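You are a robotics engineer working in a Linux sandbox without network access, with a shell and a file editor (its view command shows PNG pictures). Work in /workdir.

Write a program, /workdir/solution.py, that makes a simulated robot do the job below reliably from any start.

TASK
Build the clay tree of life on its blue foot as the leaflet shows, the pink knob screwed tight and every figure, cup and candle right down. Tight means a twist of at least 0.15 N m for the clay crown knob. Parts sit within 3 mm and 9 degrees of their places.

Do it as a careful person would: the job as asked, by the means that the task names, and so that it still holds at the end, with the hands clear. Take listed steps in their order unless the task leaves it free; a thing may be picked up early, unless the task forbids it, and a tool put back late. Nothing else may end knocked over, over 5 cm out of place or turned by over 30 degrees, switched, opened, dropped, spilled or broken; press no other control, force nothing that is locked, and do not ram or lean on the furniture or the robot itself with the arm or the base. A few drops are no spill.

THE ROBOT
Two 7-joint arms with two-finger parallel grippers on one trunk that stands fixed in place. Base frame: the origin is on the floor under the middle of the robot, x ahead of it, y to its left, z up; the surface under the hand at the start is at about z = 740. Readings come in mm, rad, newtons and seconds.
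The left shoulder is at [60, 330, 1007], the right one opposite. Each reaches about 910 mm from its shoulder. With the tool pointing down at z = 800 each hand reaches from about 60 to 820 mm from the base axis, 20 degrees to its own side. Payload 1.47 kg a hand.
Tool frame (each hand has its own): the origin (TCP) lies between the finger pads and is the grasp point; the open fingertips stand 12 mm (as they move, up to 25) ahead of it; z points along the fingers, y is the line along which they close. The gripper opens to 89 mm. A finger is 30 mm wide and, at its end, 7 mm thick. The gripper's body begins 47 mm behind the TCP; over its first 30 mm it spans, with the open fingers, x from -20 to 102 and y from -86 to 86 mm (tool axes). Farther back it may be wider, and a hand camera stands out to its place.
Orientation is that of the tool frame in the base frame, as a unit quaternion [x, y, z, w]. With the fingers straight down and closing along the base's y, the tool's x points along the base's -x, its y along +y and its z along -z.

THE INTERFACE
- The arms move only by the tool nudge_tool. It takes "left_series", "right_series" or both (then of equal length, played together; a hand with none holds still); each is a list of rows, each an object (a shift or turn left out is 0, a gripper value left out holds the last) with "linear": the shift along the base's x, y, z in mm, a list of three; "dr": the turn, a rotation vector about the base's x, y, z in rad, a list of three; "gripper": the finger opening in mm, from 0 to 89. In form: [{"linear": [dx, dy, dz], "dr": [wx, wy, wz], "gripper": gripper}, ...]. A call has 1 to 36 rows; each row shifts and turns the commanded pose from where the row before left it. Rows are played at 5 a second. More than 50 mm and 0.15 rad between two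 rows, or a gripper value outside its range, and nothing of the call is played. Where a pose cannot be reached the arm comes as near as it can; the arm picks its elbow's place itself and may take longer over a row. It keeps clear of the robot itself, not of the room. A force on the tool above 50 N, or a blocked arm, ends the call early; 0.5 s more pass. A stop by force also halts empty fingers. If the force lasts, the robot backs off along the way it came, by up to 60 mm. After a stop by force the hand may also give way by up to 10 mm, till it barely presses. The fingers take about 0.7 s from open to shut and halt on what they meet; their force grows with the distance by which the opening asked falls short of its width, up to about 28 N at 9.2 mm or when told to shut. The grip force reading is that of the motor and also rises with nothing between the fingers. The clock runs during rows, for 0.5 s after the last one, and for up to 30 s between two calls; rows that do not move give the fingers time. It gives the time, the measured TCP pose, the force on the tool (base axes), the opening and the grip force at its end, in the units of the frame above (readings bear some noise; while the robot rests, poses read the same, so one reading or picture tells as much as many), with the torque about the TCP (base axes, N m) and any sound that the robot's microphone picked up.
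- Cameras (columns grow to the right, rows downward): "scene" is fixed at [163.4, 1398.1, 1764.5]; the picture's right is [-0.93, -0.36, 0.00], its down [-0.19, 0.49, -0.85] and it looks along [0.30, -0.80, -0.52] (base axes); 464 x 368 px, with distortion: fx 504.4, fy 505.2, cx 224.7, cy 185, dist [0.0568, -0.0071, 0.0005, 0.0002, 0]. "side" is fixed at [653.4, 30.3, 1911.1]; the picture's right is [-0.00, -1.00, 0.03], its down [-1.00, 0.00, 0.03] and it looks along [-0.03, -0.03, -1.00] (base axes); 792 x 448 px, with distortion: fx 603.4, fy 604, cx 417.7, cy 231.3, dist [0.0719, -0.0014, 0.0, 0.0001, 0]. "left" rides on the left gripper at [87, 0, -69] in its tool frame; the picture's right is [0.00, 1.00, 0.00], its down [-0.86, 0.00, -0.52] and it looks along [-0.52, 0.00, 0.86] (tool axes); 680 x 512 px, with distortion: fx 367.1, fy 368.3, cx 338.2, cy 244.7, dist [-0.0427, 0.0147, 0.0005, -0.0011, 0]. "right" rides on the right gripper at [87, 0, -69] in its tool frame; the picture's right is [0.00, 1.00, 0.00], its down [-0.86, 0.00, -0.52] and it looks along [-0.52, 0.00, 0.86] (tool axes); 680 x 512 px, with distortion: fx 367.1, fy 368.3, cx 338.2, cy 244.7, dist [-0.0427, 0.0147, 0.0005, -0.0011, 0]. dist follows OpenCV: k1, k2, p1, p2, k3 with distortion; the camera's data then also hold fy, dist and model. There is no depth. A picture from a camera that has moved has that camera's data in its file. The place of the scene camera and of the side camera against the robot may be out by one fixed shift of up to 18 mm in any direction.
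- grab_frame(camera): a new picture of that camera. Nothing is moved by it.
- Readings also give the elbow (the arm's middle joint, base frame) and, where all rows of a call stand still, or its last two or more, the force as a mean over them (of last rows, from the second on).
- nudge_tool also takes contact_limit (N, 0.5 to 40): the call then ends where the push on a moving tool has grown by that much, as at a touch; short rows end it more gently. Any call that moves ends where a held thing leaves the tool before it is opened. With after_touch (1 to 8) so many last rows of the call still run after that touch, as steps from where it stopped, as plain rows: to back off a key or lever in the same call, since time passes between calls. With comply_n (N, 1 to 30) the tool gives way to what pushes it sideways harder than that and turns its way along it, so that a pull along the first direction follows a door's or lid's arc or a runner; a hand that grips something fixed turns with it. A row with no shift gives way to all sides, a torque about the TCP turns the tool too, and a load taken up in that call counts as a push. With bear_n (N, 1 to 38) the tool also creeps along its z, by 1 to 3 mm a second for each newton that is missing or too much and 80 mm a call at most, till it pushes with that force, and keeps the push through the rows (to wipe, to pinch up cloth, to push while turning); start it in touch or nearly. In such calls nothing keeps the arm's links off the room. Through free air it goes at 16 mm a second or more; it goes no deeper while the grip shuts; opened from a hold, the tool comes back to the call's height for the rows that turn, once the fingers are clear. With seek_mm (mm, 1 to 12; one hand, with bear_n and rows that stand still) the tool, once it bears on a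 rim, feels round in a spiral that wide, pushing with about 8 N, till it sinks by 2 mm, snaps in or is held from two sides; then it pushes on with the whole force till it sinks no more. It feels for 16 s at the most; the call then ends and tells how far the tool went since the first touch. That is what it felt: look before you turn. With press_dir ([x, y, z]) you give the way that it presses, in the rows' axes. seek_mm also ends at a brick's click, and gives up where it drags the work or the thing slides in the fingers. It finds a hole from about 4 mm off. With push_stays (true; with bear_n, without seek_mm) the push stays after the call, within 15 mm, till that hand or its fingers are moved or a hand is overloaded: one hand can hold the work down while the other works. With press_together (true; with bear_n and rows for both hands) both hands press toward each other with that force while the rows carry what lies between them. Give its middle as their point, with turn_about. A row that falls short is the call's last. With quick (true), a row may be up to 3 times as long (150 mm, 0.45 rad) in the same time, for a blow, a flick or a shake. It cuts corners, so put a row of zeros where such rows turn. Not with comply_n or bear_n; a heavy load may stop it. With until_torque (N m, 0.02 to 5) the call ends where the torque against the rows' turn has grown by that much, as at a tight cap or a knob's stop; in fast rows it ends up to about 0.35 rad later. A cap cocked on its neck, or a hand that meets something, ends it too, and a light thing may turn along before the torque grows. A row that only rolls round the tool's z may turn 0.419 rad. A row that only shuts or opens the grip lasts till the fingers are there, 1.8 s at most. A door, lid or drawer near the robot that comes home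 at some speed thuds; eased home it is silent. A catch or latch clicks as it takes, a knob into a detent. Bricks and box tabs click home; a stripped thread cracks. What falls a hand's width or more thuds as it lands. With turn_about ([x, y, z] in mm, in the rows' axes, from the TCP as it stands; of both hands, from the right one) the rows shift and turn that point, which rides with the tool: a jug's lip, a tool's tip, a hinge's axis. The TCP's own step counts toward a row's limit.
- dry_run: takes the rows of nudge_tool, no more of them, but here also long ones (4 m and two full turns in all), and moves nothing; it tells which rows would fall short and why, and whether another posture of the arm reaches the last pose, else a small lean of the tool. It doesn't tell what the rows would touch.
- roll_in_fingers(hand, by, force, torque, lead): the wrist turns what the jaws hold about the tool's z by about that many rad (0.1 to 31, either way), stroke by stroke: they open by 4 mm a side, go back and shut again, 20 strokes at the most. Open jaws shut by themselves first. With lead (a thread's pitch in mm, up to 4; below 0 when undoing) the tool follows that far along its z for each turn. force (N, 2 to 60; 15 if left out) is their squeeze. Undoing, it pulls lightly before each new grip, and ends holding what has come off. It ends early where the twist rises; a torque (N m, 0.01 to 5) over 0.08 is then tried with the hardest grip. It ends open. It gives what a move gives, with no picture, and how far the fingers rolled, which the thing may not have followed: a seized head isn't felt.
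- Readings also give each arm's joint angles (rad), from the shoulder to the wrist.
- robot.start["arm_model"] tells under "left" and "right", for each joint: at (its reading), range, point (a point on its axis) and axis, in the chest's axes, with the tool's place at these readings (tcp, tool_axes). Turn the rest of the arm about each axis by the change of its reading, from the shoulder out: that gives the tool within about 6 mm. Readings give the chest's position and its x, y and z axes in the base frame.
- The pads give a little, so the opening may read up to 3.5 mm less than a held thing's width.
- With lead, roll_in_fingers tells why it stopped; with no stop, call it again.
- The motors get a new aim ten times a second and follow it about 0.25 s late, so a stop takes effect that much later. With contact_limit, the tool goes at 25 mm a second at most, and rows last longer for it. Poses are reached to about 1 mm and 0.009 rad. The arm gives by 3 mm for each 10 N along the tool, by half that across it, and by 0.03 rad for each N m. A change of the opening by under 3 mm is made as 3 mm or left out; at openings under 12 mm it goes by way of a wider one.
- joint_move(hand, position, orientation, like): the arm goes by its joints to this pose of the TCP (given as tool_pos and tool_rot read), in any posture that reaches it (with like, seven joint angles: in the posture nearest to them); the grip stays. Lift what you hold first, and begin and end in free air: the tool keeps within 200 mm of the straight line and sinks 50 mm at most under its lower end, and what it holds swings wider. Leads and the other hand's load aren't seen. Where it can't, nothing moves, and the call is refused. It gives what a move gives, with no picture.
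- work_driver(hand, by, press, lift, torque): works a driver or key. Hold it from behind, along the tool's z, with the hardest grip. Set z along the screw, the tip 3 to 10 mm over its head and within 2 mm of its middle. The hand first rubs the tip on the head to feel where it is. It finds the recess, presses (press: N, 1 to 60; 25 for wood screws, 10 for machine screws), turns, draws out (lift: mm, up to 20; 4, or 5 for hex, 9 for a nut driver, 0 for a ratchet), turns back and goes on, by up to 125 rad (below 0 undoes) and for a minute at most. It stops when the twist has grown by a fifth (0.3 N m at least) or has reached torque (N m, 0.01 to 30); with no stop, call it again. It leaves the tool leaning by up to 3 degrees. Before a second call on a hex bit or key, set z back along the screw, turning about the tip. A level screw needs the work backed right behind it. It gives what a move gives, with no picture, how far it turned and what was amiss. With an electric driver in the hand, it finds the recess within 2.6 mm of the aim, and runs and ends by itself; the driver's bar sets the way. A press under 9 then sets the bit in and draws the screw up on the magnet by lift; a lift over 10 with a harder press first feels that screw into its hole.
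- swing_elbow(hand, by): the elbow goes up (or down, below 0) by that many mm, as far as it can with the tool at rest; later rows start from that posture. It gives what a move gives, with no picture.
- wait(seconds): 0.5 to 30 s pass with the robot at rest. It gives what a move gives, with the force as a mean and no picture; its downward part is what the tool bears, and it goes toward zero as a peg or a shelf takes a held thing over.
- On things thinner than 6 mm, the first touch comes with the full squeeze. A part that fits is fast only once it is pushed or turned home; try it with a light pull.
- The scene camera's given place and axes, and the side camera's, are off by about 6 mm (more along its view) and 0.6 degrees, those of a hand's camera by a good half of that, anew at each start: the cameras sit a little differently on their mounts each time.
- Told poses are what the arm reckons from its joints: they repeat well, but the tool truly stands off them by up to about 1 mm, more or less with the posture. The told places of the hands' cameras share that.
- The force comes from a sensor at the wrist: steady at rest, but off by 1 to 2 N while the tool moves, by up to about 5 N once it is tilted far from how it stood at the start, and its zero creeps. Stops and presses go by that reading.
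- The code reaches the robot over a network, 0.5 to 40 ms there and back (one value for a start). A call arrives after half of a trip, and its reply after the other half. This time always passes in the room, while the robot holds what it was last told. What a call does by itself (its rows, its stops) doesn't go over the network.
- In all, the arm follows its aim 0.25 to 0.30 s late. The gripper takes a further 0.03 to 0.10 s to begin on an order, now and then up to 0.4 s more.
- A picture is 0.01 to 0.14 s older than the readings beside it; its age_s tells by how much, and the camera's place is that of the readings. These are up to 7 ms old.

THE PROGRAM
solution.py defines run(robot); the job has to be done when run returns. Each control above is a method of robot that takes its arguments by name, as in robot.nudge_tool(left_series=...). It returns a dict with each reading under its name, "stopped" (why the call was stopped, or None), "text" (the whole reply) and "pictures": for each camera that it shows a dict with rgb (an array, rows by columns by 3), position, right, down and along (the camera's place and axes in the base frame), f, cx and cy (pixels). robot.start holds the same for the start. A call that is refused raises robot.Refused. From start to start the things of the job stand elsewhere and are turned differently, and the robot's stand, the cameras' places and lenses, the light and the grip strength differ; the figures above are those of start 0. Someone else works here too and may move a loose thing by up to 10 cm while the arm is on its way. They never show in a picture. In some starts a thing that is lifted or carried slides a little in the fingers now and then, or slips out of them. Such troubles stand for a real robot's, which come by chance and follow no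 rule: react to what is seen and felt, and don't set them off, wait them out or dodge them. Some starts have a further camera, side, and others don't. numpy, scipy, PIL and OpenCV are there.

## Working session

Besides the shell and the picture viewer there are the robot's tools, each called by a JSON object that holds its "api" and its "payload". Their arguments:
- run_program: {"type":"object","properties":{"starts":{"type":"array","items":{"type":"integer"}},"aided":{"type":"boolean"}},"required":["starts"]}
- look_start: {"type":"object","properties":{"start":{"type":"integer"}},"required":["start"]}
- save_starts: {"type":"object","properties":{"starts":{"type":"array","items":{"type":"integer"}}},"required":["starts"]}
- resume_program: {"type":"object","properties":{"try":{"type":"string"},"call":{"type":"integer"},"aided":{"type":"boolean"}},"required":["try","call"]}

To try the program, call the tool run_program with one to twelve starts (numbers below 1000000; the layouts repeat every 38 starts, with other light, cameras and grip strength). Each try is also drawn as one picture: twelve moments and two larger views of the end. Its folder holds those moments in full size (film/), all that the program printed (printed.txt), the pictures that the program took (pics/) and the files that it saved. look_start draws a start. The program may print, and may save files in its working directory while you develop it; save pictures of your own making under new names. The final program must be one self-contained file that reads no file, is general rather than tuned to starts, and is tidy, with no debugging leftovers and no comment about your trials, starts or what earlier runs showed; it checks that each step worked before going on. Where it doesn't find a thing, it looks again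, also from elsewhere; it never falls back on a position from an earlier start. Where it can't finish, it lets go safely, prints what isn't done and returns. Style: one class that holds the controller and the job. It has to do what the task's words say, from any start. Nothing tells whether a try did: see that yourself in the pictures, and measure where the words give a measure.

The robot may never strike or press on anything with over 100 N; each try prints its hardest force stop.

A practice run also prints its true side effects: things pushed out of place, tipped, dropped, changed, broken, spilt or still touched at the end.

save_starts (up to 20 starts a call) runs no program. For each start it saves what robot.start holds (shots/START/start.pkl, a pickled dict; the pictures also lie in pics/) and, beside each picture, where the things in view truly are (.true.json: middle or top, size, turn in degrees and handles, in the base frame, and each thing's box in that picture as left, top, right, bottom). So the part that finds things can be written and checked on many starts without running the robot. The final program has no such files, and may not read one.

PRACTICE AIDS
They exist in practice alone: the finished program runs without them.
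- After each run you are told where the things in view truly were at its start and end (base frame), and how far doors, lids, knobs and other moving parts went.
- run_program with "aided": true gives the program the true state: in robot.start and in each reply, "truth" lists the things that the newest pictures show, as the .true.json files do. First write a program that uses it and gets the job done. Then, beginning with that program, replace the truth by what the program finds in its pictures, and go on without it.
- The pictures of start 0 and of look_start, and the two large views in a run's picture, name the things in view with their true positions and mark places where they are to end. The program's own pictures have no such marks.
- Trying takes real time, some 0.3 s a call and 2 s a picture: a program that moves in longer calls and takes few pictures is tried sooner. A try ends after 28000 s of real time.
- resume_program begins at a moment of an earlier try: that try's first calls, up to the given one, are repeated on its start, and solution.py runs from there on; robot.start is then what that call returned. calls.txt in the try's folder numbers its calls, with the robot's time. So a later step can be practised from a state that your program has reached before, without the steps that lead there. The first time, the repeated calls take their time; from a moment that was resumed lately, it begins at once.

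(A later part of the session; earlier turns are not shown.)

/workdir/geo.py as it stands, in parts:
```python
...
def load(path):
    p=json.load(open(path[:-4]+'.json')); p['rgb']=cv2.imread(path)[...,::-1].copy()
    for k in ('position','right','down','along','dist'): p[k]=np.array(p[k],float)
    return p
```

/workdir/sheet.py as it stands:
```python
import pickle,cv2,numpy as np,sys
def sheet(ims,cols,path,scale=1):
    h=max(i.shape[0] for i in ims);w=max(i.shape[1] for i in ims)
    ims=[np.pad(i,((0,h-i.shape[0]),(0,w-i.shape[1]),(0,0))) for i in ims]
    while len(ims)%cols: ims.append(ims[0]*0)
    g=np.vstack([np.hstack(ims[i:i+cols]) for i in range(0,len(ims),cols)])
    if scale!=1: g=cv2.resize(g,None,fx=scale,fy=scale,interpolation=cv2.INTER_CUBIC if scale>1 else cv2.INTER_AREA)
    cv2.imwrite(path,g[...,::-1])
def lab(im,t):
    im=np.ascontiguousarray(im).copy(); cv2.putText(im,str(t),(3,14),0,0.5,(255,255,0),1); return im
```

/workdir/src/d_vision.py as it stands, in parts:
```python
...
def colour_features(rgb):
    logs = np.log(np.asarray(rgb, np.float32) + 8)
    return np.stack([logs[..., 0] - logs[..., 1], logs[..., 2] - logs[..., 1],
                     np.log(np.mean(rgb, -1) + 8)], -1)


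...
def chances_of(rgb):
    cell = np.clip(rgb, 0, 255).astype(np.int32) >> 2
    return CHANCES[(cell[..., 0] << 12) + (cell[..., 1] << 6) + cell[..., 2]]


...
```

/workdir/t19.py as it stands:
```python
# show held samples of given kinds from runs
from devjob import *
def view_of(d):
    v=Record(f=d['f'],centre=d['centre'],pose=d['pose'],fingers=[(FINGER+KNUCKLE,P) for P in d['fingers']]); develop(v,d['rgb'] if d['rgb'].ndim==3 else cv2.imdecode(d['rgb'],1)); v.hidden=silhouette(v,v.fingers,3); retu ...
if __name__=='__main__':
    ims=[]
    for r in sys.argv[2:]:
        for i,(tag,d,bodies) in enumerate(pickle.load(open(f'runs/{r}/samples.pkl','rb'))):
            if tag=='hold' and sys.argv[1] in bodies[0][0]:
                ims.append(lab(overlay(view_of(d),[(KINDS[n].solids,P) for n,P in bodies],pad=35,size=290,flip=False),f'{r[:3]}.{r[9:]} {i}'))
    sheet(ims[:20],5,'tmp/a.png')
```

```bash
cd /workdir; sed -n 431,830p src/h_job.py
```

```text
    def choose(self, key):
        """The loose part that is easiest to bring to this seat: with that seat and a hand."""
        things = self.loose(SEATS[key].kind)
        things = [thing for thing in things if distance(thing.pose, self.seat_pose(key)) < 25] or things
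        if not things:
            raise Trouble(f"no {SEATS[key].kind.name} is to be seen")
        for detours in (False, True):
            best = None
            for thing in things:
                plan = self.plan(thing, key, best[1].cost - 0.3 if best and not detours else 12.0, detours)
                best = (thing, plan) if plan else best
                if best and detours:
                    break
            if best:
                return best[0], key, best[1].hand
        return things[0], key, None

    def in_the_way(self, key):
        """A loose part that blocks this seat, or that the wide bough would shut in: with its own seat and a hand."""
        ghost = cKDTree(apply(self.seat_pose(key), SEATS[key].kind.skin))
        for thing in self.loose():
            own = [name for name, seat in SEATS.items() if seat.kind is thing.kind and name not in self.tree]
            gap = ghost.query(apply(thing.pose, thing.kind.skin))[0].min()
            if own and key not in own and gap < (100 if key == "wide bough" else 6):
                plan = self.plan(thing, own[-1])
                if plan and plan.rest is not None:
                    return thing, own[-1], plan.hand
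        return None

    # -- taking and setting down

    def approach(self, hand, use, goal):
        """Travels to a pose over the one to be used; if that fails, the use is shunned from then on."""
        try:
            self.travel(hand, goal)
        except Trouble:
            self.shunned[hand] += [use.tool] * 2
            raise

    def pick(self, hand, thing, use):
        """Takes the part as planned, once a last look has shown it unmoved, and lifts it."""
        way, rise = way_in(use.tool), self.lift_of(thing)
        hover = pose(HOVER * way) @ use.tool
        self.jaws(hand, use.opening)
        self.approach(hand, use, hover)
        if distance(thing.pose, self.doubted) > 2.5 \
                and shifted(thing, self.look(hand), self.bodies([thing], centre_of(thing))):
            self.doubted = thing.pose
            raise Trouble(f"the {thing.kind.name} has moved")
        try:
            self.glide(hand, pose(8 * way) @ use.tool, 5, contact_limit=6)
            self.glide(hand, use.tool, 2.5, contact_limit=6)
            self.jaws(hand, 0)
            if not -7 < self.width(hand) - use.grip.width < 3:
                raise Trouble(f"the fingers did not close on the {thing.kind.name}")
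        except Trouble:
            self.shunned[hand].append(use.tool)
            self.jaws(hand, use.opening)
            self.glide(hand, hover, 8)
            raise
        part = inverse(self.tool(hand)) @ use.place
        part[1, 3] = inverse(use.grip.tool)[1, 3]
        self.held[hand] = Record(thing=thing, part=part, expected=part, width=self.width(hand), grip=use.grip,
                                 origin=use.place, lean=2 if abs(use.place[2, 2]) > 0.999 else 6)
        self.glide(hand, shift(z=rise) @ use.tool, 8)

    def holding(self, hand):
        return hand in self.held and self.width(hand) > min(self.held[hand].width - 5, 5)

    def measure_hold(self, hand, views):
        """Finds where the part sits in the fingers; tells whether that is clear and as expected."""
        if not self.holding(hand):
            raise Trouble(f"the {self.held[hand].thing.kind.name} has slipped out of the fingers")
        hold, tool = self.held[hand], self.tool(hand)
        found = fit_held(hold.thing.kind, tool @ hold.expected, views, tool, hold.lean)
        hold.part, ends = inverse(tool) @ found.pose, [(0, 0, -found.kind.stem), found.kind.centre]
        change = np.linalg.norm(apply(hold.part, ends) - apply(hold.expected, ends), axis=1).max()
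        if found.edges > 0.45 and (len(views) > 1 or change > 5):
            hold.expected, hold.lean = hold.part, 2 if len(views) > 1 else 6
        return found.edges > 0.45 and change < 2.5

    def aim_held(self, hand, site):
        """The best use of the present hold at the site."""
        hold = self.held[hand]
        grip = Record(**{**vars(hold.grip), "tool": inverse(hold.part)})
        use = chooser(self.arms[hand], site, [grip], self.shunned[hand]).best(0)
        if not use:
            raise Trouble(f"the {site.kind.name} can't be set down as it is held")
        return use

    def relocate(self, key, place):
        """Moves a part of the tree, and all that it carries."""
        change = place @ inverse(self.tree[key].pose)
        self.tree[key].pose = place
        for rider in [name for name in self.tree if name != "foot" and SEATS[name].carrier == key]:
            self.relocate(rider, change @ self.tree[rider].pose)

    def track(self, key, views):
        """Measures a part of the tree anew, after the parts that carry it."""
        if key != "foot":
            self.track(SEATS[key].carrier, views)
        thing = self.tree[key]
        others = self.bodies([thing], centre_of(thing))
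        freedom = (3, 3, 0.1, 0.02, 0.02, 1.5) if key == "foot" else (1, 1, 0.15, 0.3, 0.3, 1.5)
        found = fit(thing.kind, thing.pose, views, freedom, others, (9, 6, 4, 3, 2))
        if key == "foot" and found.area < 2500:
            return found
        if key == "foot" and found.edges < 0.3:
            self.foot_lost = True
            raise Trouble("the foot is no longer where it was")
        self.relocate(key, found.pose)
        return found

    def load_bodies(self, hand):
        hold = self.held[hand]
        return [(hold.thing.kind.solids, self.tool(hand) @ hold.part)]

    def witness(self, hand, own):
        """A view of the held part through the other hand's camera."""
        hold, tool = self.held[hand], self.tool(hand)
        body = [(gripper(round(self.width(hand))).solids, tool)]
        points = apply(tool @ hold.part, [(0, 0, -hold.thing.kind.stem), (0, 0, 3)])
        views = self.look_at(other(hand), points, 190, [own], body + self.bodies())
        for view in views:
            view.fingers = view.fingers + body
        return views

    def line_up(self, hand, key, careful):
        """Brings the held part just over its seat; returns its use there."""
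        entry, thing, views = SEATS[key].entry, self.held[hand].thing, []
        for height in (45, 8):
            use = self.aim_held(hand, self.seat_site(key, thing, self.obstacles()))
            self.approach(hand, use, shift(z=entry + height) @ use.tool)
            seen = [self.look(hand)]
            sure = self.measure_hold(hand, seen)
            if height < 45 and (careful or not sure):
                seen += self.witness(hand, seen[0])
                self.measure_hold(hand, seen)
            careful |= not sure
            for view in seen:
                view.fingers = view.fingers + self.load_bodies(hand)
            views += seen
            self.track(SEATS[key].carrier, views)
        self.park(other(hand))
        site = self.seat_site(key, thing, self.obstacles())
        site.penalties = np.array([0 if length(place, use.place) < 40 else np.inf for place in site.places])
        return self.aim_held(hand, site)

    def lower(self, hand, goal, entry, lowest):
        """Lowers the held part step by step, giving way sideways, till it bears; returns its height over the goal."""
        height, offset = entry + 3, np.zeros(2)
        self.glide(hand, shift(z=height) @ goal, 6)
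        free = self.force(hand)
        while height > lowest:
            height -= 2 if height > entry - 22 else np.clip(height - 4, 2, 12)
            self.glide(hand, shift(*offset, height) @ goal, 6)
            push = self.force(hand) - free
            if push[2] > 2.5 and (push[2] > 7 or height < 2 or np.linalg.norm(push[:2]) < 0.25 * push[2]):
                break
            if np.linalg.norm(push[:2]) > 0.7:
                offset = np.clip(offset + np.clip(push[:2] / 2.5, -1, 1), -5, 5)
        return self.tool(hand)[2, 3] - goal[2, 3]

    def release(self, hand, opening):
        hold = self.held.pop(hand)
        hold.thing.pose = self.tool(hand) @ hold.part
        self.jaws(hand, opening)
        self.glide(hand, pose(HOVER * way_in(self.tool(hand))) @ self.aims[hand].pose, 10)
        return hold.thing

    def aim_low(self, hand, places):
        """The best use of the present hold at these poses, or as little over them as the fingers allow."""
        for lift in (0, 2, 4, 7, 12):
            site = site_of(self.held[hand].thing.kind, shift(z=lift) @ np.array(places), 30, self.obstacles())
            with contextlib.suppress(Trouble):
                return self.aim_held(hand, site), lift
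        raise Trouble(f"the {site.kind.name} can't be laid down as it is held")

    def lay_aside(self, hand, places):
        """Lays the held part down in one of these poses."""
        use, lift = self.aim_low(hand, places)
        self.approach(hand, use, shift(z=35) @ use.tool)
        self.measure_hold(hand, [self.look(hand)])
        use, lift = self.aim_low(hand, [shift(z=-lift) @ use.place])
        entry = 2 + self.held[hand].thing.kind.stem * (use.place[2, 2] > 0.99)
        self.travel(hand, shift(z=entry + 10) @ use.tool)
        self.lower(hand, use.tool, entry, -3 - lift)
        self.release(hand, use.opening)

    def let_down(self, hand, spot, yaw):
        """Lowers the hand at the spot till it or its load touches, and lets go there."""
        hold, attitude = self.held[hand], turn(Z, yaw) @ pose(axes=self.tool(hand)[:3, :3])
        corners = np.concatenate([gripper(round(hold.width)).outermost, apply(hold.part, hold.thing.kind.corners)])
        goal = shift(*spot, self.table.height - apply(attitude, corners)[:, 2].min()) @ attitude
        self.travel(hand, shift(z=30) @ goal)
        self.play(hand, eased([self.aims[hand].pose, shift(z=-15) @ goal], 3), contact_limit=3)
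        self.release(hand, min(hold.width + 20, 89))

    def put_away(self, hand):
        """Puts the held part back, or else on a bare place: lying well if that can be, or just as it is held."""
        hold, bare = self.held[hand], self.free_spots(self.obstacles())
        good = [rest for spot in bare for rest in rests(hold.thing, spot, self.table.height)]
        ways = [(self.lay_aside, [hold.origin]), (self.lay_aside, good),
                *((self.let_down, spot, yaw) for yaw in (0, 60, -60, 120, -120) for spot in bare)]
        for method, *arguments in ways:
            with contextlib.suppress(Trouble):
                if self.holding(hand):
                    method(hand, *arguments)

    def insert(self, hand, key):
        """Sets the held part into its seat and lets go."""
        entry, slack = SEATS[key].entry, SCREW_TRAVEL * (key == "knob")
        for attempt, nudge in enumerate([(0, 0), (0, 0), (2, 0), (-2, 0), (0, 2), (0, -2)]):
            use = self.line_up(hand, key, attempt > 0 or SEATS[key].kind.name == "bird")
            left = self.lower(hand, shift(*nudge) @ use.tool, entry, -7)
            if left < 3 + slack:
                break
            self.glide(hand, shift(z=entry + 10 - left) @ self.aims[hand].pose, 8)
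        else:
            raise Trouble(f"the {key} does not go in")
        if key == "knob":
            self.spin(hand, 12)
        thing = self.release(hand, use.opening)
        thing.pose = shift(z=slack / 2) @ use.place
        self.measure_seated(thing, key, [self.look(hand)])
        if key not in self.tree:
            self.measure_seated(thing, key, self.look_round(centre_of(thing), 190 + thing.kind.size / 2, hand))

    def measure_seated(self, thing, key, views, degrees=4.5):
        """Measures a part at its seat, and counts it to the tree just if it sits right there."""
        if not views:
            raise Trouble(f"no view of the {key}")
        self.track(SEATS[key].carrier, views)
        others = self.bodies([thing], centre_of(thing))
        found = fit(thing.kind, thing.pose, views, (0.7, 0.7, 3, 1, 1, 8), others, (12, 8, 6, 4, 3, 2))
        thing.pose = found.pose
        if found.edges > 0.4 and self.in_place(thing, key, degrees):
            self.tree[key] = thing
        else:
            self.tree.pop(key, None)
        return found

    # -- the knob

    def spin(self, hand, radians):
        """Rolls the knob along its thread; tells whether it has begun to bind."""
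        stopped = self.call("roll_in_fingers", hand=hand, by=radians, force=20, torque=0.06,
                            lead=PITCH * np.sign(radians))
        self.reset_aim(hand)
        return bool(stopped)

    def straddle_knob(self, hand, grip):
        """Measures the knob and centres the open fingers on it, with the wrist at the middle of its range."""
        knob, arm, start = self.tree["knob"], self.arms[hand], self.aims[hand].pose
        view = self.look(hand)
        knob.pose = fit(knob.kind, knob.pose, [view], (0.4, 0.4, 5, 0.1, 0.1, 0.1), reaches=(25, 15, 8, 4, 2)).pose
        centred = pose(apply(knob.pose, grip.tool[:3, 3])) @ aligning(start[:3, 2], -Z) @ pose(axes=start[:3, :3])
        back = -np.degrees(self.angles(hand)[6]) * np.sign(arm.axes[6] @ arm.tool[:3, 2])
        self.play(hand, eased([start @ turn(Z, back * k / 8) for k in range(9)], 47))
        self.glide(hand, centred @ turn(Z, back), 5, contact_limit=6)
        return knob.pose[2, 3] - self.seat_pose("knob")[2, 3]

    def tighten(self):
        """Spins the knob down till it binds, then twists it tight while pressing the foot onto the table."""
        knob = self.tree["knob"]
        site = site_of(knob.kind, [knob.pose], 0, self.obstacles(without=[knob]), axial=True)
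        choosers = self.choosers(site, grips("knob"))
        plan = cheapest(choosers, choosers, 30)
        if not plan:
            raise Trouble("the knob can't be gripped from above")
        hand, use, binds = plan.hand, plan.pick, False
        self.ready(hand)
        self.jaws(hand, use.opening)
        self.approach(hand, use, shift(z=HOVER) @ use.tool)
        for _ in range(8):
            height = self.straddle_knob(hand, use.grip)
            if binds and height < 1.2:
                break
            if binds:
                self.spin(hand, -4)
            binds = self.spin(hand, 15)
        else:
            raise Trouble("the knob does not run down its thread")
        self.jaws(hand, 0)
        start = self.aims[hand].pose
        self.play(hand, [start] * 5, bear_n=10)
        stopped = self.play(hand, [self.aims[hand].pose @ turn(Z, 1.5 * k) for k in range(1, 73)],
                            bear_n=10, until_torque=TWIST)
        self.jaws(hand, use.opening)
        self.glide(hand, shift(z=HOVER) @ self.aims[hand].pose, 10)
        self.track("narrow bough", [self.look(hand)])
        self.tight = bool(stopped) and "torque" in stopped

    # -- the job

    def install(self, key):
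        """Makes one move toward filling this seat."""
        obstacle = self.in_the_way(key)
        thing, own, hand = obstacle or self.choose(key)
        self.examine(hand, thing)
        if self.in_place(thing, key):
            self.tree[key] = thing
            return
        plan = self.plan(thing, own)
        if not plan or obstacle and plan.rest is None:
            raise Trouble(f"the {thing.kind.name} can't be gripped where it lies")
        self.ready(plan.hand)
        self.pick(plan.hand, thing, plan.pick)
        if plan.rest is None:
            self.insert(plan.hand, key)
        else:
            self.lay_aside(plan.hand, [plan.rest])

    def recover(self, step):
        """Empties the hands, and finds again what has got lost."""
        for hand in list(self.held):
            self.put_away(hand)
            if self.holding(hand):
                raise Trouble(f"the {self.held[hand].thing.kind.name} can't be put down")
            if hand in self.held:
                self.forget(self.held.pop(hand).thing)
                self.last_seen = self.tool(hand)[:3, 3]
        if self.foot_lost:
            self.find_foot()
        if step in SEATS and SEATS[step].kind.name in self.missing() \
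                and np.linalg.norm((self.last_seen - self.seat_pose(step)[:3, 3])[:2]) < 80:
            self.search_seat(step)
        self.search(self.last_seen)

    def inspect(self):
        """Looks the finished tree over; a part that is out of place counts as loose again."""
        for side in (90, -90):
            point = apply(self.tree["foot"].pose, (side, 0, 110))
            views = self.look_round(point, 260)
            for key, thing in list(self.tree.items()):
                if thing.kind.stem and views and SEATS[key].carrier in self.tree \
                        and agreement(thing.kind, [thing.pose], views, others=self.bodies([thing]))[1][0] > 120:
                    self.measure_seated(thing, key, views, 8)

    def plant(self):
        """Takes the foot as the root of the tree, with its x along the row of boughs."""
        if "foot" in self.missing():
            raise Trouble("the foot is not to be seen")
        foot = self.loose(KINDS["foot"])[0]
        yaw = heading(foot.pose[:3, 0])
        foot.pose = foot.pose @ turn(Z, 90 + wrap(yaw, 90) - yaw)
        self.tree["foot"] = foot

    def to_do(self):
        steps = [key for key in SEATS if key not in self.tree]
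        later = [key for key in steps if list(SEATS).index(key) > list(SEATS).index("knob")]
        return steps if self.tight else steps[:len(steps) - len(later)] + [TIGHTENING] + later

    def advance(self, step):
        try:
            self.tighten() if step == TIGHTENING else self.install(step)
        except Trouble as trouble:
            print(f"{step}: {trouble}")
            for _ in range(3):
                with contextlib.suppress(Trouble):
                    return self.recover(step)

    def work(self):
        """Takes the steps in their order, each again and again till it has worked."""
        tries = collections.Counter()
        while self.to_do() and tries[self.to_do()[0]] < 12:
            step = self.to_do()[0]
            tries[step] += 1
            self.advance(step)

    def build(self):
        """Does the whole job, draws the hands back and tells what is left undone."""
        try:
            self.survey()
            self.search(np.r_[self.table.corners.mean(0), self.table.height])
            self.plant()
            self.work()
            if not self.to_do():
                self.inspect()
                self.work()
        except Trouble as trouble:
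            print(f"Giving up: {trouble}")
        for hand in (*HANDS, *HANDS):
            with contextlib.suppress(Trouble):
                if self.holding(hand):
                    self.put_away(hand)
                self.park(hand)
        print(f"Not done: {', '.join(self.to_do())}" if self.to_do() else "The tree is built.")


def run(robot):
    TreeBuilder(robot).build()
```

```bash
cd /workdir; cat devjob.py build.py S L both.sh t30.py t11.py; ls tmp runs; nproc; free -g
```

```text
# development wrapper round TreeBuilder: logging, checkpoints, overlays
from lib import *
import lib,time,traceback
np.set_printoptions(suppress=True,precision=1,linewidth=170)
LOG=open('log.txt','w',buffering=1) if os.getcwd()!='/workdir' else sys.stdout
def log(*a): print(*a,file=LOG)
lib.print=lambda *a:log('PRINT',*a)
class Counter:
    def __init__(s,robot,n): s.r=robot; s.n=n; s.start=robot.start; s.Refused=robot.Refused; s.truth={}
    def __getattr__(s,name):
        f=getattr(s.r,name)
        def g(**k):
            s.n+=1; t=time.time(); out=f(**k); s.__dict__['wall']=s.__dict__.get('wall',0)+time.time()-t
            if 'sound' in out['text'] or 'heard' in out['text']: log(f'   [{s.n}] SOUND',[l for l in out['text'].split('\n') if 'sound' in l or 'heard' in l])
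            if out.get('stopped'): log(f'   [{s.n}] STOP {name}:',out['stopped'])
            if name=='dry_run' and 'short' in out['text']: log(f'   [{s.n}] dry:',out['text'][:230])
            if name in('joint_move',): log(f'   [{s.n}] {name}',out['text'][:0])
            if 'truth' in out: s.truth=out['truth']
            return out
        return g
def lean(T): return f"{angle(T[:3,2],-Z)*np.sign(T[2,0]+1e-6):.0f}"
def pk(t): return (t.kind.name,t.pose)
class Dev(TreeBuilder):
    PICS=[]; SAMPLES=[]
    def pic(s,v,bodies,tag): s.PICS.append(lab(overlay(v,bodies,pad=30,size=250,flip=False),f'{s.robot.n} {tag}'))
    def dump(s):
        for k in range(0,len(s.PICS),24): sheet(s.PICS[k:k+24],6,f'sheet{k//24}.png')
        if s.PICS: sheet(s.PICS[-24:],6,'last.png')
        pickle.dump(s.SAMPLES,open('samples.pkl','wb'))
    def keep(s,tag,v,bodies): s.SAMPLES.append((tag,dict(rgb=cv2.imencode('.jpg',np.uint8(np.clip(v.rgb,0,255)),[1,97,cv2.IMWRITE_JPEG_SAMPLING_FACTOR,cv2.IMWRITE_JPEG_SAMPLING_FACTOR_444])[1],f=v.f,centre=v.centre,pose=v.pose,fingers=[P for _,P in v.fingers[:2]]),bodies))
    def checkpoint(s,tag):
        ix=lambda t:[i for i,x in enumerate(s.things) if x is t][0]
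        d=dict(tight=s.tight,mounts=s.mounts,gains=s.gains,table=s.table,things=[pk(t) for t in s.things],tree={k:ix(t) for k,t in s.tree.items()},aims=s.aims,
               held={h:{**vars(g),'thing':ix(g.thing)} for h,g in s.held.items()},start={k:v for k,v in s.start0.items() if k!='pictures'})
    def choose(s,key):
        t,k,h=super().choose(key); log(' choose',h,t.pose[:3,3],'tilt',round(angle(t.pose[:3,2],Z))); return t,k,h
    def examine(s,hand,thing):
        P=thing.pose; super().examine(hand,thing); vs=s.lastviews; f=fit(thing.kind,thing.pose,vs,[1e-3]*6,s.bodies([thing]),(2,))
        log(' examine d',centre_of(thing)-apply(P,thing.kind.centre),f'rot{difference(thing.kind,P,thing.pose):.0f} e{f.edges:.2f} c{f.colour:.2f} n{len(vs)}')
    def look_round(s,*a,**k): s.lastviews=super().look_round(*a,**k); return s.lastviews
    def search(s,near):
        if s.parts_missing(): log(' SEARCH',near,s.missing())
        n=len(s.things); super().search(near)
        for t in s.things[n:]: log('  found',t.kind.name,t.pose[:3,3],'tilt',round(angle(t.pose[:3,2],Z)),f'e{t.edges:.2f}')
    def survey(s):
        super().survey(); log('survey missing',s.missing(),'table',s.table.height)
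    def advance(s,step):
        if step==s.until: s.checkpoint('STOP before '+step); raise StopIteration
        s.checkpoint(step); super().advance(step)
    until=None
    def recover(s,step):
        try: super().recover(step)
        except Trouble as e: log(' TROUBLE in recover',e); raise
    def straddle_knob(s,hand,grip):
        h=super().straddle_knob(hand,grip); log(f'  knob at {h:.1f}'); return h
    def tighten(s): super().tighten(); log(' tight',s.tight)
    def let_down(s,hand,spot,yaw): log('  LET DOWN',spot,yaw); super().let_down(hand,spot,yaw)
    def inspect(s): s.checkpoint('inspect'); super().inspect()
    def forget(s,thing): log('  forget',thing.kind.name,thing.pose[:3,3]); super().forget(thing)
    def plan(s,thing,key,limit=12.,detours=None):
        p=super().plan(thing,key,limit,True if detours is None else detours)
        if detours is None and p: log(f' plan {p.hand} w{p.pick.grip.width} pick {lean(p.pick.tool)}/{p.pick.gap:.0f} o{p.pick.opening} place {lean(p.place.tool)}/{p.place.gap:.0f} c{p.cost:.1f}','' if p.rest is None else f'REST {p.rest[:3,3]} t{angle(p.rest[:3,2],Z):.0f}')
        return p
    def pick(s,hand,thing,use):
        super().pick(hand,thing,use)
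        if abs(s.width(hand)-s.held[hand].width)>1: log(' lifted w',s.width(hand))
    def jaws(s,hand,o):
        super().jaws(hand,o)
        if o==0: log('  shut to',s.width(hand),'F',s.force(hand))
    def measure_hold(s,hand,views):
        g=s.held[hand]; P=g.part; ok=super().measure_hold(hand,views); T=s.tool(hand); k=g.thing.kind
        f=fit(k,T@g.part,views,[1e-3]*6,reaches=(2,))
        log(f'  hold n{len(views)} d',apply(g.part,k.centre)-apply(P,k.centre),'r',np.degrees(rotation_between(P,g.part)),f'e{f.edges:.2f} c{f.colour:.2f}',ok)
        s.pic(views[-1],[(k.solids,T@g.part)],f'{k.name} {len(views)}'); s.keep('hold',views[-1],[(k.name,T@g.part)]); return ok
    def track(s,key,views):
        P=s.tree[key].pose; f=super().track(key,views)
        if (key!='foot' or f.area>2500) and (distance(P,f.pose)>1.5 or length(P,f.pose)>7 or f.edges<.5): log(f'  track {key} d',f.pose[:3,3]-P[:3,3],'r',np.degrees(rotation_between(P,f.pose)),f'e{f.edges:.2f} c{f.colour:.2f} a{f.area:.0f}'); return f
    def lower(s,hand,goal,entry,lowest):
        s.trace=[]; out=super().lower(hand,goal,entry,lowest); F0=s.trace[0][1]
        log(f'  lower left {out:.1f} off',s.tool(hand)[:2,3]-goal[:2,3],' '.join(f'{z-goal[2,3]:.0f}:{F-F0}' for z,F in s.trace[1:] if np.linalg.norm(F-F0)>.6)); s.trace=None; return out
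    trace=None
    def glide(s,hand,*a,**k):
        super().glide(hand,*a,**k)
        if s.trace is not None: s.trace.append((s.tool(hand)[2,3],s.force(hand)))
    def measure_seated(s,t,key,views,degrees=4.5):
        f=super().measure_seated(t,key,views,degrees); S=s.seat_pose(key)
        log(f' seated {key} d',t.pose[:3,3]-S[:3,3],f'rot{difference(t.kind,S,t.pose):.1f} e{f.edges:.2f} c{f.colour:.2f} a{f.area:.0f}','' if key in s.tree else 'NOT OK'); s.pic(views[-1],bodies_of([t]),key); s.keep('seat',views[-1],[pk(x) for x in s.tree.values()]); return f
def begin(robot,path=None,cls=None):
    cls=cls or Dev
    if not path:
        b=cls(Counter(robot,0)); b.start0=robot.start; return b
    d=pickle.load(open(path,'rb')); n=int(os.path.basename(path)[5:-4])
    c=Counter(robot,n); c.start={**d['start'],**robot.start,'arm_model':d['start']['arm_model']}
    b=cls(c); b.start0=d['start']; b.mounts,b.gains,b.table,b.aims=d['mounts'],d['gains'],d['table'],d['aims']
    b.things=[Record(kind=KINDS[n],pose=P) for n,P in d['things']]; b.tree={k:b.things[i] for k,i in d['tree'].items()}
    b.tight=d.get('tight','knob' in b.tree)
    b.held={h:Record(**{**g,'thing':b.things[g['thing']]}) for h,g in d['held'].items()}
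    return b
def steps(b,until=None,whole=False):
    b.until=until
    try:
        if whole: b.build()
        else:
            b.work()
            if not b.to_do(): b.inspect(); b.work()
            for h in HANDS: b.park(h)
        b.checkpoint(f'END todo {b.to_do()}')
    except StopIteration: pass
    except Exception: log(traceback.format_exc()[-1200:])
    b.dump()
def offline(path,cls=None):
    d=pickle.load(open(path,'rb')); return begin(Record(start=d['start'],Refused=KeyError),path,cls)
def topview(b,centre,half=150,extra=(),out='/workdir/tmp/a.png',k=2.5):
    im=np.full((int(2*half*k),)*2+(3,),200,np.uint8); pieces=[(apply(P,p.points),PAINT[p.colour]) for S,P in [*bodies_of(b.things),*extra] for p in S]
    for pts,c in sorted(pieces,key=lambda a:a[0][:,2].max()):
        h=cv2.convexHull(np.int32((half-(pts[:,1::-1]-np.array(centre[1::-1])))*k)); cv2.fillConvexPoly(im,h,c.tolist()); cv2.polylines(im,[h],True,(60,60,60))
    if out: cv2.imwrite(out,im[...,::-1])
    return im
def layout(S):
    b=offline('runs/013_start0/state42.pkl'); b.tree={}
    b.things=[Record(kind=KINDS[n],pose=P) for n,P in pickle.load(open(f'tmp/det{S}.pkl','rb'))]; b.plant(); f=b.tree['foot'].pose
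    b.table.corners=np.float32([[f[0,3]+x,f[1,3]+y] for x,y in((-254,-644),(462,-644),(462,644),(-254,644))]); b.table.backdrop=backdrop(b.table); return b
def survey_views(run):
    """the survey views of a run, rebuilt from its pictures and first checkpoint"""
    import json; from PIL import Image
    st=sorted(glob.glob(f'{run}/state*.pkl'),key=lambda p:int(p.split('state')[-1][:-4]))[0]; b=offline(st); V=[]
    for hand in HANDS:
        for k,n in enumerate([n for n in sorted(glob.glob(f'{run}/pics/*_{hand}.json')) if '000_' not in n][:7]):
            j=json.load(open(n)); j['rgb']=np.array(Image.open(n[:-4]+'png').convert('RGB')); C=camera_pose(j)
            s0=b.start0; j0=json.load(open(f'{run}/pics/000_{hand}.json')); T0=pose(s0[hand+'_tool_pos'],Rotation.from_quat(s0[hand+'_tool_rot']).as_matrix())
            T=C@inverse(camera_pose(j0))@T0
            V.append(make_view(j,C@b.mounts[hand],b.gains[hand],finger_bodies(T,35 if k==6 else 88.7)))
    return b,V
import glob
DOC='''"""Builds the clay tree of life on its foot.

The hand cameras find each part by laying a solid model of it on their pictures. For each seat, in the
leaflet's order, a grip is planned that suits both where the part lies and where it goes; a part that
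allows none is first laid down in a better pose. Each part is measured before it is taken, in the fingers
and in its seat, and a step that has not worked is tried again.
"""
'''
import sys
out=DOC+''.join(open(f).read() for f in sorted(glob.glob('/workdir/src/*.py')))
open(sys.argv[1] if len(sys.argv)>1 else '/workdir/solution.py','w').write(out)
print(len(out.split('\n')),'lines; too long:',[i+1 for i,l in enumerate(out.split('\n')) if len(l)>120])
#!/bin/bash
# short summary of the logs of run $1 (default newest)
r=${1:-$(ls /workdir/runs | tail -1 | cut -c1-3)}
for d in /workdir/runs/${r}*; do echo "## $(basename $d)"; python3 - $d/log.txt <<'P'
import sys,re
step='';shown=None;last=None
for l in open(sys.argv[1]):
    l=l.rstrip()
    if l.startswith('=='):
        step=re.sub(r'cpu\S+ wall\S+ |== | t\d+','',l)
        if 'END' in l: print(l[:110])
        continue
    if re.search(r'PRINT|NOT OK|SEARCH|STOP|REST|Error|SOUND|LET|forget|found|File|lifted|missing \{.+\}',l) and not re.search('twist at the wrist rose|torque grew',l):
        if l==last: continue
        last=l
        if shown!=step: print(' ',step); shown=step
        print('    ',l.strip()[:140])
P
done
#!/bin/bash
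# print the log of the newest run (or run number $1), from line pattern $2
d=$(ls -d /workdir/runs/${1:-}* | tail -1); echo $d; cat $d/log.txt
export OMP_NUM_THREADS=1 OPENBLAS_NUM_THREADS=1; (python3 t8.py 0 2 8 9 12 14 > tmp/o1.txt 2>&1 & python3 t8.py 20 21 28 30 31 35 > tmp/o2.txt 2>&1; wait); cat tmp/o1.txt tmp/o2.txt; python3 -c "
import cv2,numpy as np
cv2.imwrite('tmp/a.png',np.vstack([cv2.imread('tmp/a0.png'),cv2.imread('tmp/a20.png')]))"
# test set of held parts: (run, index, kind, sample, tool, expected pose in the tool, upright)
from t19 import *
import re
def tool_of(d):
    a,b=d['fingers']; w=np.linalg.norm(a[:3,3]-b[:3,3]); return a@shift(0,-w/2,-finger_reach(w)),w
def held_set(*runs):
  out=[]
  for r in runs:
   for d in sorted(glob.glob(f'runs/{r}*')):
    if not os.path.exists(f'{d}/samples.pkl'): continue
    S=[s for s in pickle.load(open(f'{d}/samples.pkl','rb')) if s[0]=='hold']; i=0; E=None; seen=None; up=True
    for l in open(f'{d}/log.txt'):
        if l.startswith(' choose'): up=l.split()[-1]=='0'
        if l.startswith('  shut'): E=None
        if not l.startswith('  hold'): continue
        _,s,B=S[i]; i+=1; n,P=B[0]; k=KINDS[n]
        if ' n1 ' not in l: continue
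        T,w=tool_of(s)
        if E is None:
            dd=np.array(re.search(r'd \[(.*?)\]',l).group(1).split(),float); rr=np.radians(np.array(re.search(r'r \[(.*?)\]',l).group(1).split(),float))
            Q=inverse(T)@P; E=moved(Q,np.r_[-dd,-rr],apply(Q,k.centre))
        if seen is not None and np.allclose(seen,T): continue
        seen=T; out.append(Record(name=f'{d[14:]}.{i-1}',kind=k,s=s,tool=T,E=E,up=up and (T@E)[2,2]>.99))
  return out
if __name__=='__main__':
    H=held_set('023'); rng=np.random.default_rng(0); D={}
    for h in H:
        if not h.up or h.kind.name not in('long candle','short candle','cup','marigold','knob'): continue
        v=view_of(h.s); B=[(h.kind.solids,h.tool@h.E)]
        m=silhouette(v,B)&~silhouette(v,v.fingers,7); r,c=np.nonzero(m); j=rng.permutation(len(r))[:1500]; r,c=r[j],c[j]; px=np.c_[c,r].astype(float)
        if not len(px): continue
        c0=first_hit(v,B,px)[1]; ok=c0>=0
        for o in ((7,0),(-7,0),(0,7),(0,-7)): ok&=first_hit(v,B,px+o)[1]==c0
        cell=v.cell[r,c]; rgb=np.c_[cell>>12,(cell>>6)&63,cell&63]*4+1.5
        for kk in np.unique(c0[ok]): D.setdefault((COLOURS[kk],'held '+h.kind.name),[]).append(rgb[ok&(c0==kk)])
        m=cv2.erode(np.uint8(silhouette(v,[(FINGER,P) for _,P in v.fingers])),np.ones((9,9)))>0; m&=~silhouette(v,B,8); r,c=np.nonzero(m); j=rng.permutation(len(r))[:300]; cell=v.cell[r[j],c[j]]
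        D.setdefault(('dark','held finger'),[]).append(np.c_[cell>>12,(cell>>6)&63,cell&63]*4+1.5)
    D={k:np.concatenate(v) for k,v in D.items()}
    for k,v in sorted(D.items()):
        if len(v)<300: continue
        f=colour_features(v); dk=f[:,2]<3.7; ch=chances_of(v[dk]).mean(0); o=np.argsort(-ch)[:3]
        print(k,len(v),'dark share %.2f'%dk.mean(),np.percentile(f[dk],[16,50,84],0).T.round(2).tolist(),' '.join(f'{COLOURS[j]}:{ch[j]:.2f}' for j in o))
    pickle.dump(D,open('tmp/pix3.pkl','wb'))
from t8 import *
from t9 import STARTS
rng=np.random.default_rng(0)
D=pickle.load(open('tmp/pix.pkl','rb'))
if os.path.exists('tmp/pix2.pkl'): D.update(pickle.load(open('tmp/pix2.pkl','rb')))
if not os.path.exists('tmp/floor.pkl'):
    fl=[];fg=[]
    for s in STARTS:
        S,V=survey(s)
        for v in (V[0],V[4],V[5],V[7],V[11],V[12]):
            px=v.rgb[:110].reshape(-1,3); f=colour_features(px); px=px[(f[:,0]>0.4)&(f[:,0]<0.9)&(f[:,1]>-0.45)&(f[:,1]<0)]
            fl.append(px[rng.permutation(len(px))[:500]])
            px=v.rgb[cv2.erode(np.uint8(v.hidden),np.ones((11,11)))>0]; fg.append(px[rng.permutation(len(px))[:200]])
    pickle.dump((np.concatenate(fl),np.concatenate(fg)),open('tmp/floor.pkl','wb'))
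fl,fg=pickle.load(open('tmp/floor.pkl','rb'))
D[('floor','floor')]=fl; D[('dark','finger')]=fg
names=['table','floor','rack','orange','yellow','teal','pink','red','purple','green','blue','white','dark']
K=dict(table=3,floor=1,rack=2,orange=3,yellow=3,teal=3,pink=3,red=3,purple=3,green=4,blue=3,white=2,dark=3)
F=[];L=[]
for i,n in enumerate(names):
    parts=[v for k,v in D.items() if k[0]==n and len(v)>500]
    v=np.concatenate([p[rng.integers(0,len(p),12000//len(parts))] for p in parts]); v=np.clip(v+rng.uniform(-2,2,v.shape),0,255)
    if n in('orange','yellow','teal','pink','red','purple','green','blue'): v=v*np.where(rng.random((len(v),1))<.3,rng.uniform(.4,1,(len(v),1)),1)
    f=colour_features(v); f+=rng.normal(0,1,f.shape)*([.004,.006,.03] if n in('table','rack') else [.015,.02,.05])
    F.append(f);L.append(np.full(len(f),i))
F=np.concatenate(F);L=np.concatenate(L)
C=[]
for i,n in enumerate(names):
    f=F[L==i]; u=np.linalg.svd((f-f.mean(0))*[1,1,.5],full_matrices=False)[2][0]; o=np.argsort(f@u)
    for ch in np.array_split(o,K[n]): C.append([i,1/K[n],np.median(f[ch],0),np.cov(f[ch].T)*.5])
cls=np.array([c[0] for c in C])
def dens(F):
    m=np.array([(((F-c[2])@np.linalg.inv(np.linalg.cholesky(c[3])).T)**2).sum(1) for c in C]).T
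    return m,np.array([c[1]/np.sqrt(np.linalg.det(c[3])) for c in C])*(1+m/8)**-5.5
for it in range(40):
    m,p=dens(F); p=p*np.where(cls[None]==L[:,None],1,0.01); p/=p.sum(1,keepdims=True); p*=cls[None]==L[:,None]
    for j,c in enumerate(C):
        w=p[:,j]*11/(8+m[:,j]); c[2]=w@F/w.sum(); d=F-c[2]; c[3]=(d*w[:,None]).T@d/p[:,j].sum()+np.diag([1e-4,1e-4,1e-3]); c[1]=p[:,j].sum()/p[:,cls==c[0]].sum()
m,p=dens(F); P=np.array([p[:,cls==i].sum(1) for i in range(len(names))]).T; P/=P.sum(1,keepdims=True)
for i,n in enumerate(names):
    r=P[L==i].mean(0); print(n,' '.join(f'{names[j]}:{r[j]:.2f}' for j in np.argsort(-r)[:3]))
out='''
# ---------------------------------------------------------------- paints
# Each paint is a mix of blobs over log(red / green), log(blue / green) and log(brightness):
# its name, the blob's weight, its middle and the lower triangle of its spread.

COLOURS = ("table", "floor", "rack", "orange", "yellow", "teal", "pink", "red", "purple", "green",
           "blue", "white", "dark")
WOOD = np.array([140.0, 108.0, 72.0])
PALETTE = (
'''
for i,w,mu,S in C:
    Lc=np.linalg.cholesky(S)
    out+=f'    ("{names[i]}", {w*(2 if i==0 else .5 if i==1 else 1):.2f}, ({", ".join(f"{x:.3f}" for x in mu)}), ({", ".join(f"{x:.3f}" for x in Lc[np.tril_indices(3)])})),\n'
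open('src/c_palette.py','w').write(out+')\n')
runs:
003_start0
004_start0
005_start0
006_start0
006_start12
006_start14
006_start2
006_start20
006_start21
006_start28
006_start30
006_start31
006_start35
006_start8
006_start9
007_start0
008_start0
009_start0
010_start0
011_start0
012_start0
013_start0
014_start0
015_start0
016_start0
017_start0
018_start0
019_start0
020_start0
021_start0
021_start2
022_start38
022_start40
022_start46
022_start47
023_start50
023_start52
023_start58
023_start76
023_start84
023_start85

tmp:
a.png
a0.png
a20.png
b.png
built.py
c.png
c_palette_old.py
det0.pkl
det12.pkl
det14.pkl
det2.pkl
det20.pkl
det21.pkl
det28.pkl
det30.pkl
det31.pkl
det35.pkl
det8.pkl
det9.pkl
fit1.pkl
floor.pkl
g0.png
g1.png
g2.png
g3.png
o1
o1.txt
o2
o2.txt
pix2.pkl
pix2all.pkl
pix3.pkl
seed0.pkl
seed12.pkl
seed14.pkl
seed2.pkl
seed20.pkl
seed21.pkl
seed28.pkl
seed30.pkl
seed31.pkl
seed35.pkl
seed8.pkl
seed9.pkl
servo.pkl
src_bak1
2
               total        used        free      shared  buff/cache   available
Mem:               3           0           3           0           0           3
Swap:              0           0           0
```

```bash
cd /workdir; cp solution.py tmp/solution_dev.py; cp -r src tmp/src_bak2; cat lib.py t19.py ed.py t26.py t8.py; grep -n "fit(\|fit_in\|seen_from" src/*.py devjob.py | wc -l; ls runs/023_start50 | head -80 | tr '\n' ' '; ls runs/023_start50/pics | wc -l
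```

```text
import glob,os,pickle,sys
def _load(upto):
    for f in sorted(glob.glob('/workdir/src/*.py')):
        if os.path.basename(f)[0]<=upto: exec(compile(open(f).read(),f,'exec'),globals())
_load(os.environ.get('UPTO','z'))
from sheet import sheet,lab
PAINT=np.array([(140,108,72),(90,40,40),(220,160,100),(255,100,0),(255,220,0),(0,200,200),(255,100,200),(220,0,0),(130,0,200),(0,180,0),(0,0,255),(255,255,255),(0,0,0)],np.uint8)
def mkview(p,gain=None):
    rgb,f,c=straightened(p); g=wood_gain(rgb) if gain is None else gain
    return Record(rgb=np.float32(rgb*g),f=f,centre=c,pose=camera_pose(p),gain=g)
def overlay(view,bodies,pad=12,size=420,edges=True,gamma=0.75,flip=True,others=()):
    px=np.concatenate([project(view,apply(T,s.points)) for S,T in bodies for s in S])
    H,W=view.rgb.shape[:2]
    lo=np.maximum(px.min(0)-pad,0);hi=np.minimum(px.max(0)+pad,[W,H])
    if (hi<=lo+2).any(): return np.zeros((size,size,3),np.uint8)
    k=size/(hi-lo).max(); M=np.array([[k,0,-lo[0]*k],[0,k,-lo[1]*k]])
    im=cv2.warpAffine(np.uint8(255*(np.clip(view.rgb,0,255)/255)**gamma),M,tuple(np.int32((hi-lo)*k)),flags=cv2.INTER_CUBIC)
    if edges:
      for S,T in bodies:
        P,N,C=outline(view,S,T,[b for b in bodies if b[0] is not S or b[1] is not T]+list(others),spacing=max(0.7,5/k))
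        for u in (project(view,P)-lo)*k: cv2.circle(im,tuple(np.int32(u*16)),12,(0,255,255),-1,cv2.LINE_AA,4)
    return im[::-1,::-1] if flip else im
# show held samples of given kinds from runs
from devjob import *
def view_of(d):
    v=Record(f=d['f'],centre=d['centre'],pose=d['pose'],fingers=[(FINGER+KNUCKLE,P) for P in d['fingers']]); develop(v,d['rgb'] if d['rgb'].ndim==3 else cv2.imdecode(d['rgb'],1)); v.hidden=silhouette(v,v.fingers,3); return v
if __name__=='__main__':
    ims=[]
    for r in sys.argv[2:]:
        for i,(tag,d,bodies) in enumerate(pickle.load(open(f'runs/{r}/samples.pkl','rb'))):
            if tag=='hold' and sys.argv[1] in bodies[0][0]:
                ims.append(lab(overlay(view_of(d),[(KINDS[n].solids,P) for n,P in bodies],pad=35,size=290,flip=False),f'{r[:3]}.{r[9:]} {i}'))
    sheet(ims[:20],5,'tmp/a.png')
class Ed:
    def __init__(s,p): s.p=p; s.s=open(p).read()
    def rep(s,a,b,cnt=1):
        assert s.s.count(a)>=1,a
        s.s=s.s.replace(a,b,cnt); return s
    def cut(s,a,b,new):
        i=s.s.index(a); j=s.s.index(b,i) if b else len(s.s)
        s.s=s.s[:i]+new+s.s[j:]; return s
    def __enter__(s): return s
    def __exit__(s,t,*a):
        if t is None: open(s.p,'w').write(s.s)
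# show samples: args run:kind-substring:first:count
from t19 import *
ims=[]
for a in sys.argv[1:]:
    r,name,first,n=a.split(':'); S=[(i,s) for i,s in enumerate(pickle.load(open(glob.glob(f'runs/{r}*/samples.pkl')[0],'rb'))) if name in s[2][-1][0]]
    for i,(tag,d,bodies) in S[int(first):int(first)+int(n)]:
        ims.append(lab(overlay(view_of(d),[(KINDS[n].solids,P) for n,P in bodies[-1:]],pad=70,size=300,flip=False),f'{r[9:]} {i} {tag}'))
sheet(ims,5,'tmp/a.png')
from lib import *
import time,ba
from truth import truth
NM={'short trunk bead':'short bead','tall trunk bead':'tall bead','wide clay bough':'wide bough','narrow clay bough':'narrow bough','clay marigold':'marigold','clay candle cup':'cup'}
MID={'short bead':11,'tall bead':22,'wide bough':25,'narrow bough':24,'marigold':6,'cup':5.5,'long candle':37.5,'short candle':27.5}
def fm(m): return f"{m[:3,3].round(2)} {(rotation_between(np.eye(4),m)*200).round(2)}"
def survey(s,verbose=False):
    S=pickle.load(open(f'runs/006_start{s}/shots.pkl','rb')); V={}; M={}
    for h in HANDS:
        P=[p for p in S if p['cam']==h]; gain=np.median([wood_gain(np.float32(p['rgb'])) for p in P],0)
        V[h]=[make_view(p,camera_pose(p),gain,finger_bodies(pose(*p['tool']),p['width'])) for p in P]
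        M[h]=calibrate(V[h][-2:],[],(22,14,8,4,3,2,2))[0]
        for v in V[h]: v.pose=v.pose@M[h]; v.hidden=silhouette(v,v.fingers,3)
    A=V['left']+V['right']
    table=Record(height=740.,corners=table_outline(A,740))
    T=detect(A,table,{k:KINDS[k].count for k in('foot','rack','wide bough','narrow bough')})
    for h in HANDS:
        m,dz=calibrate(V[h],T,(4,3,2,2))
        if verbose: print(s,h,fm(M[h]),'->',fm(M[h]@m),round(dz,2))
        for v in V[h]: v.pose=v.pose@m
    return S,A
if __name__=='__main__':
  ims=[]
  for s in map(int,sys.argv[1:]):
    t=time.time(); S,V=survey(s); table=Record(height=740.,corners=table_outline(V,740))
    T=detect(V,table,{k:v.count for k,v in KINDS.items()}); print(s,'time',round(time.time()-t),len(T),'missing',[k for k,v in KINDS.items() if sum(t.kind is v for t in T)<v.count])
    tr=truth(s); line=''
    for th in T:
        n=th.kind.name; e=''; tilt=angle(th.pose[:3,2],Z)
        c=[x for x in tr if NM.get(x['name'],x['name'])==n]; bad=th.edges<0.6 or th.colour<0.3
        if c:
            mid=apply(th.pose,[0,0,MID[n]]); x=min(c,key=lambda x:np.linalg.norm(mid-x['centre'])); e=f"{(mid-x['centre']).round(1)} tilt {x['tilt']}"
            bad|=np.linalg.norm(mid-x['centre'])>3 or abs(tilt-x['tilt'])>8
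        if bad: print(f"   {n:13s}{th.pose[:3,3].round(0)} t{tilt:.0f} e{th.edges:.2f} c{th.colour:.2f} g{th.gain:.0f}",e)
        if bad or n in('leaflet',): ims.append(lab(overlay((best_views(V,centre_of(th),1) or V)[0],bodies_of([th]),size=250),f'{s} {tilt:.0f}'))
    pickle.dump([(th.kind.name,th.pose) for th in T],open(f'tmp/det{s}.pkl','wb'))
  sheet(ims,6,f'tmp/a{sys.argv[1]}.png')
16
calls.txt film.png last.png log.txt printed.txt samples.pkl sheet0.png sheet1.png sheet2.png sheet3.png sheet4.png solution.py state1004.pkl state1013.pkl state1019.pkl state1053.pkl state1090.pkl state111.pkl state1130.pkl state1147.pkl state1197.pkl state1210.pkl state1217.pkl state1219.pkl state145.pkl state179.pkl state206.pkl state241.pkl state291.pkl state307.pkl state314.pkl state340.pkl state38.pkl state388.pkl state424.pkl state468.pkl state515.pkl state586.pkl state620.pkl state639.pkl state673.pkl state707.pkl state71.pkl state746.pkl state780.pkl state821.pkl state857.pkl state892.pkl state928.pkl state986.pkl state994.pkl 0ls: cannot access 'runs/023_start50/pics': No such file or directory
```

```bash
cd /workdir; cat > t31.py <<'E'
from lib import *
D=pickle.load(open('tmp/pix3.pkl','rb'))
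np.set_printoptions(suppress=True,precision=2)
for k,v in sorted(D.items()):
    if len(v)<300: continue
    f=colour_features(v); dk=f[:,2]<3.7
    if dk.sum()<30: continue
    ch=chances_of(v[dk]).mean(0); o=np.argsort(-ch)[:3]
    print(k,len(v),'dark share %.2f'%dk.mean(),np.median(f[dk],0),np.linalg.cholesky(np.cov(f[dk].T))[np.tril_indices(3)],' '.join(f'{COLOURS[j]}:{ch[j]:.2f}' for j in o))
D=pickle.load(open('tmp/pix2.pkl','rb'))
for k,v in sorted(D.items()):
    ch=chances_of(v).mean(0); o=np.argsort(-ch)[:3]
    if k[0] in('dark','table','yellow','orange','rack'):print(k,len(v),np.median(colour_features(v),0),' '.join(f'{COLOURS[j]}:{ch[j]:.2f}' for j in o))
E
python3 t31.py
```

```text
('blue', 'held cup') 3624 dark share 0.40 [0.   0.35 2.86] [ 0.15 -0.07  0.18 -0.19  0.17  0.26] blue:0.92 dark:0.06 teal:0.01
('dark', 'held finger') 40500 dark share 0.90 [ 0.17 -0.17  3.34] [ 0.09 -0.    0.11 -0.03  0.    0.3 ] dark:0.88 blue:0.05 teal:0.04
('orange', 'held marigold') 48764 dark share 0.52 [ 0.76 -0.52  3.38] [ 0.16 -0.12  0.27 -0.03 -0.16  0.22] orange:0.54 red:0.20 dark:0.19
('pink', 'held knob') 21406 dark share 0.18 [0.96 0.17 3.38] [0.23 0.13 0.11 0.01 0.03 0.27] pink:0.88 red:0.10 orange:0.01
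('red', 'held short candle') 23247 dark share 0.54 [ 1.11 -0.26  3.43] [ 0.15  0.01  0.13  0.07 -0.1   0.25] red:0.93 pink:0.04 orange:0.01
('white', 'held cup') 31549 dark share 0.24 [ 0.19 -0.27  3.38] [ 0.07  0.03  0.1  -0.06 -0.04  0.32] dark:0.92 blue:0.03 teal:0.02
('yellow', 'held long candle') 24693 dark share 0.25 [ 0.39 -0.91  3.47] [ 0.07 -0.01  0.2  -0.02 -0.15  0.21] dark:0.59 yellow:0.39 orange:0.01
('orange', 'hold marigold') 19368 [ 0.77 -0.78  4.12] orange:0.86 floor:0.05 red:0.05
('orange', 'hold sun') 1666 [ 0.79 -0.91  4.28] orange:0.95 floor:0.04 dark:0.01
('yellow', 'hold bird') 1230 [ 0.4  -1.38  4.12] yellow:0.97 dark:0.01 rack:0.01
('yellow', 'hold sun') 4633 [ 0.34 -1.33  4.62] yellow:0.93 orange:0.04 rack:0.02
```

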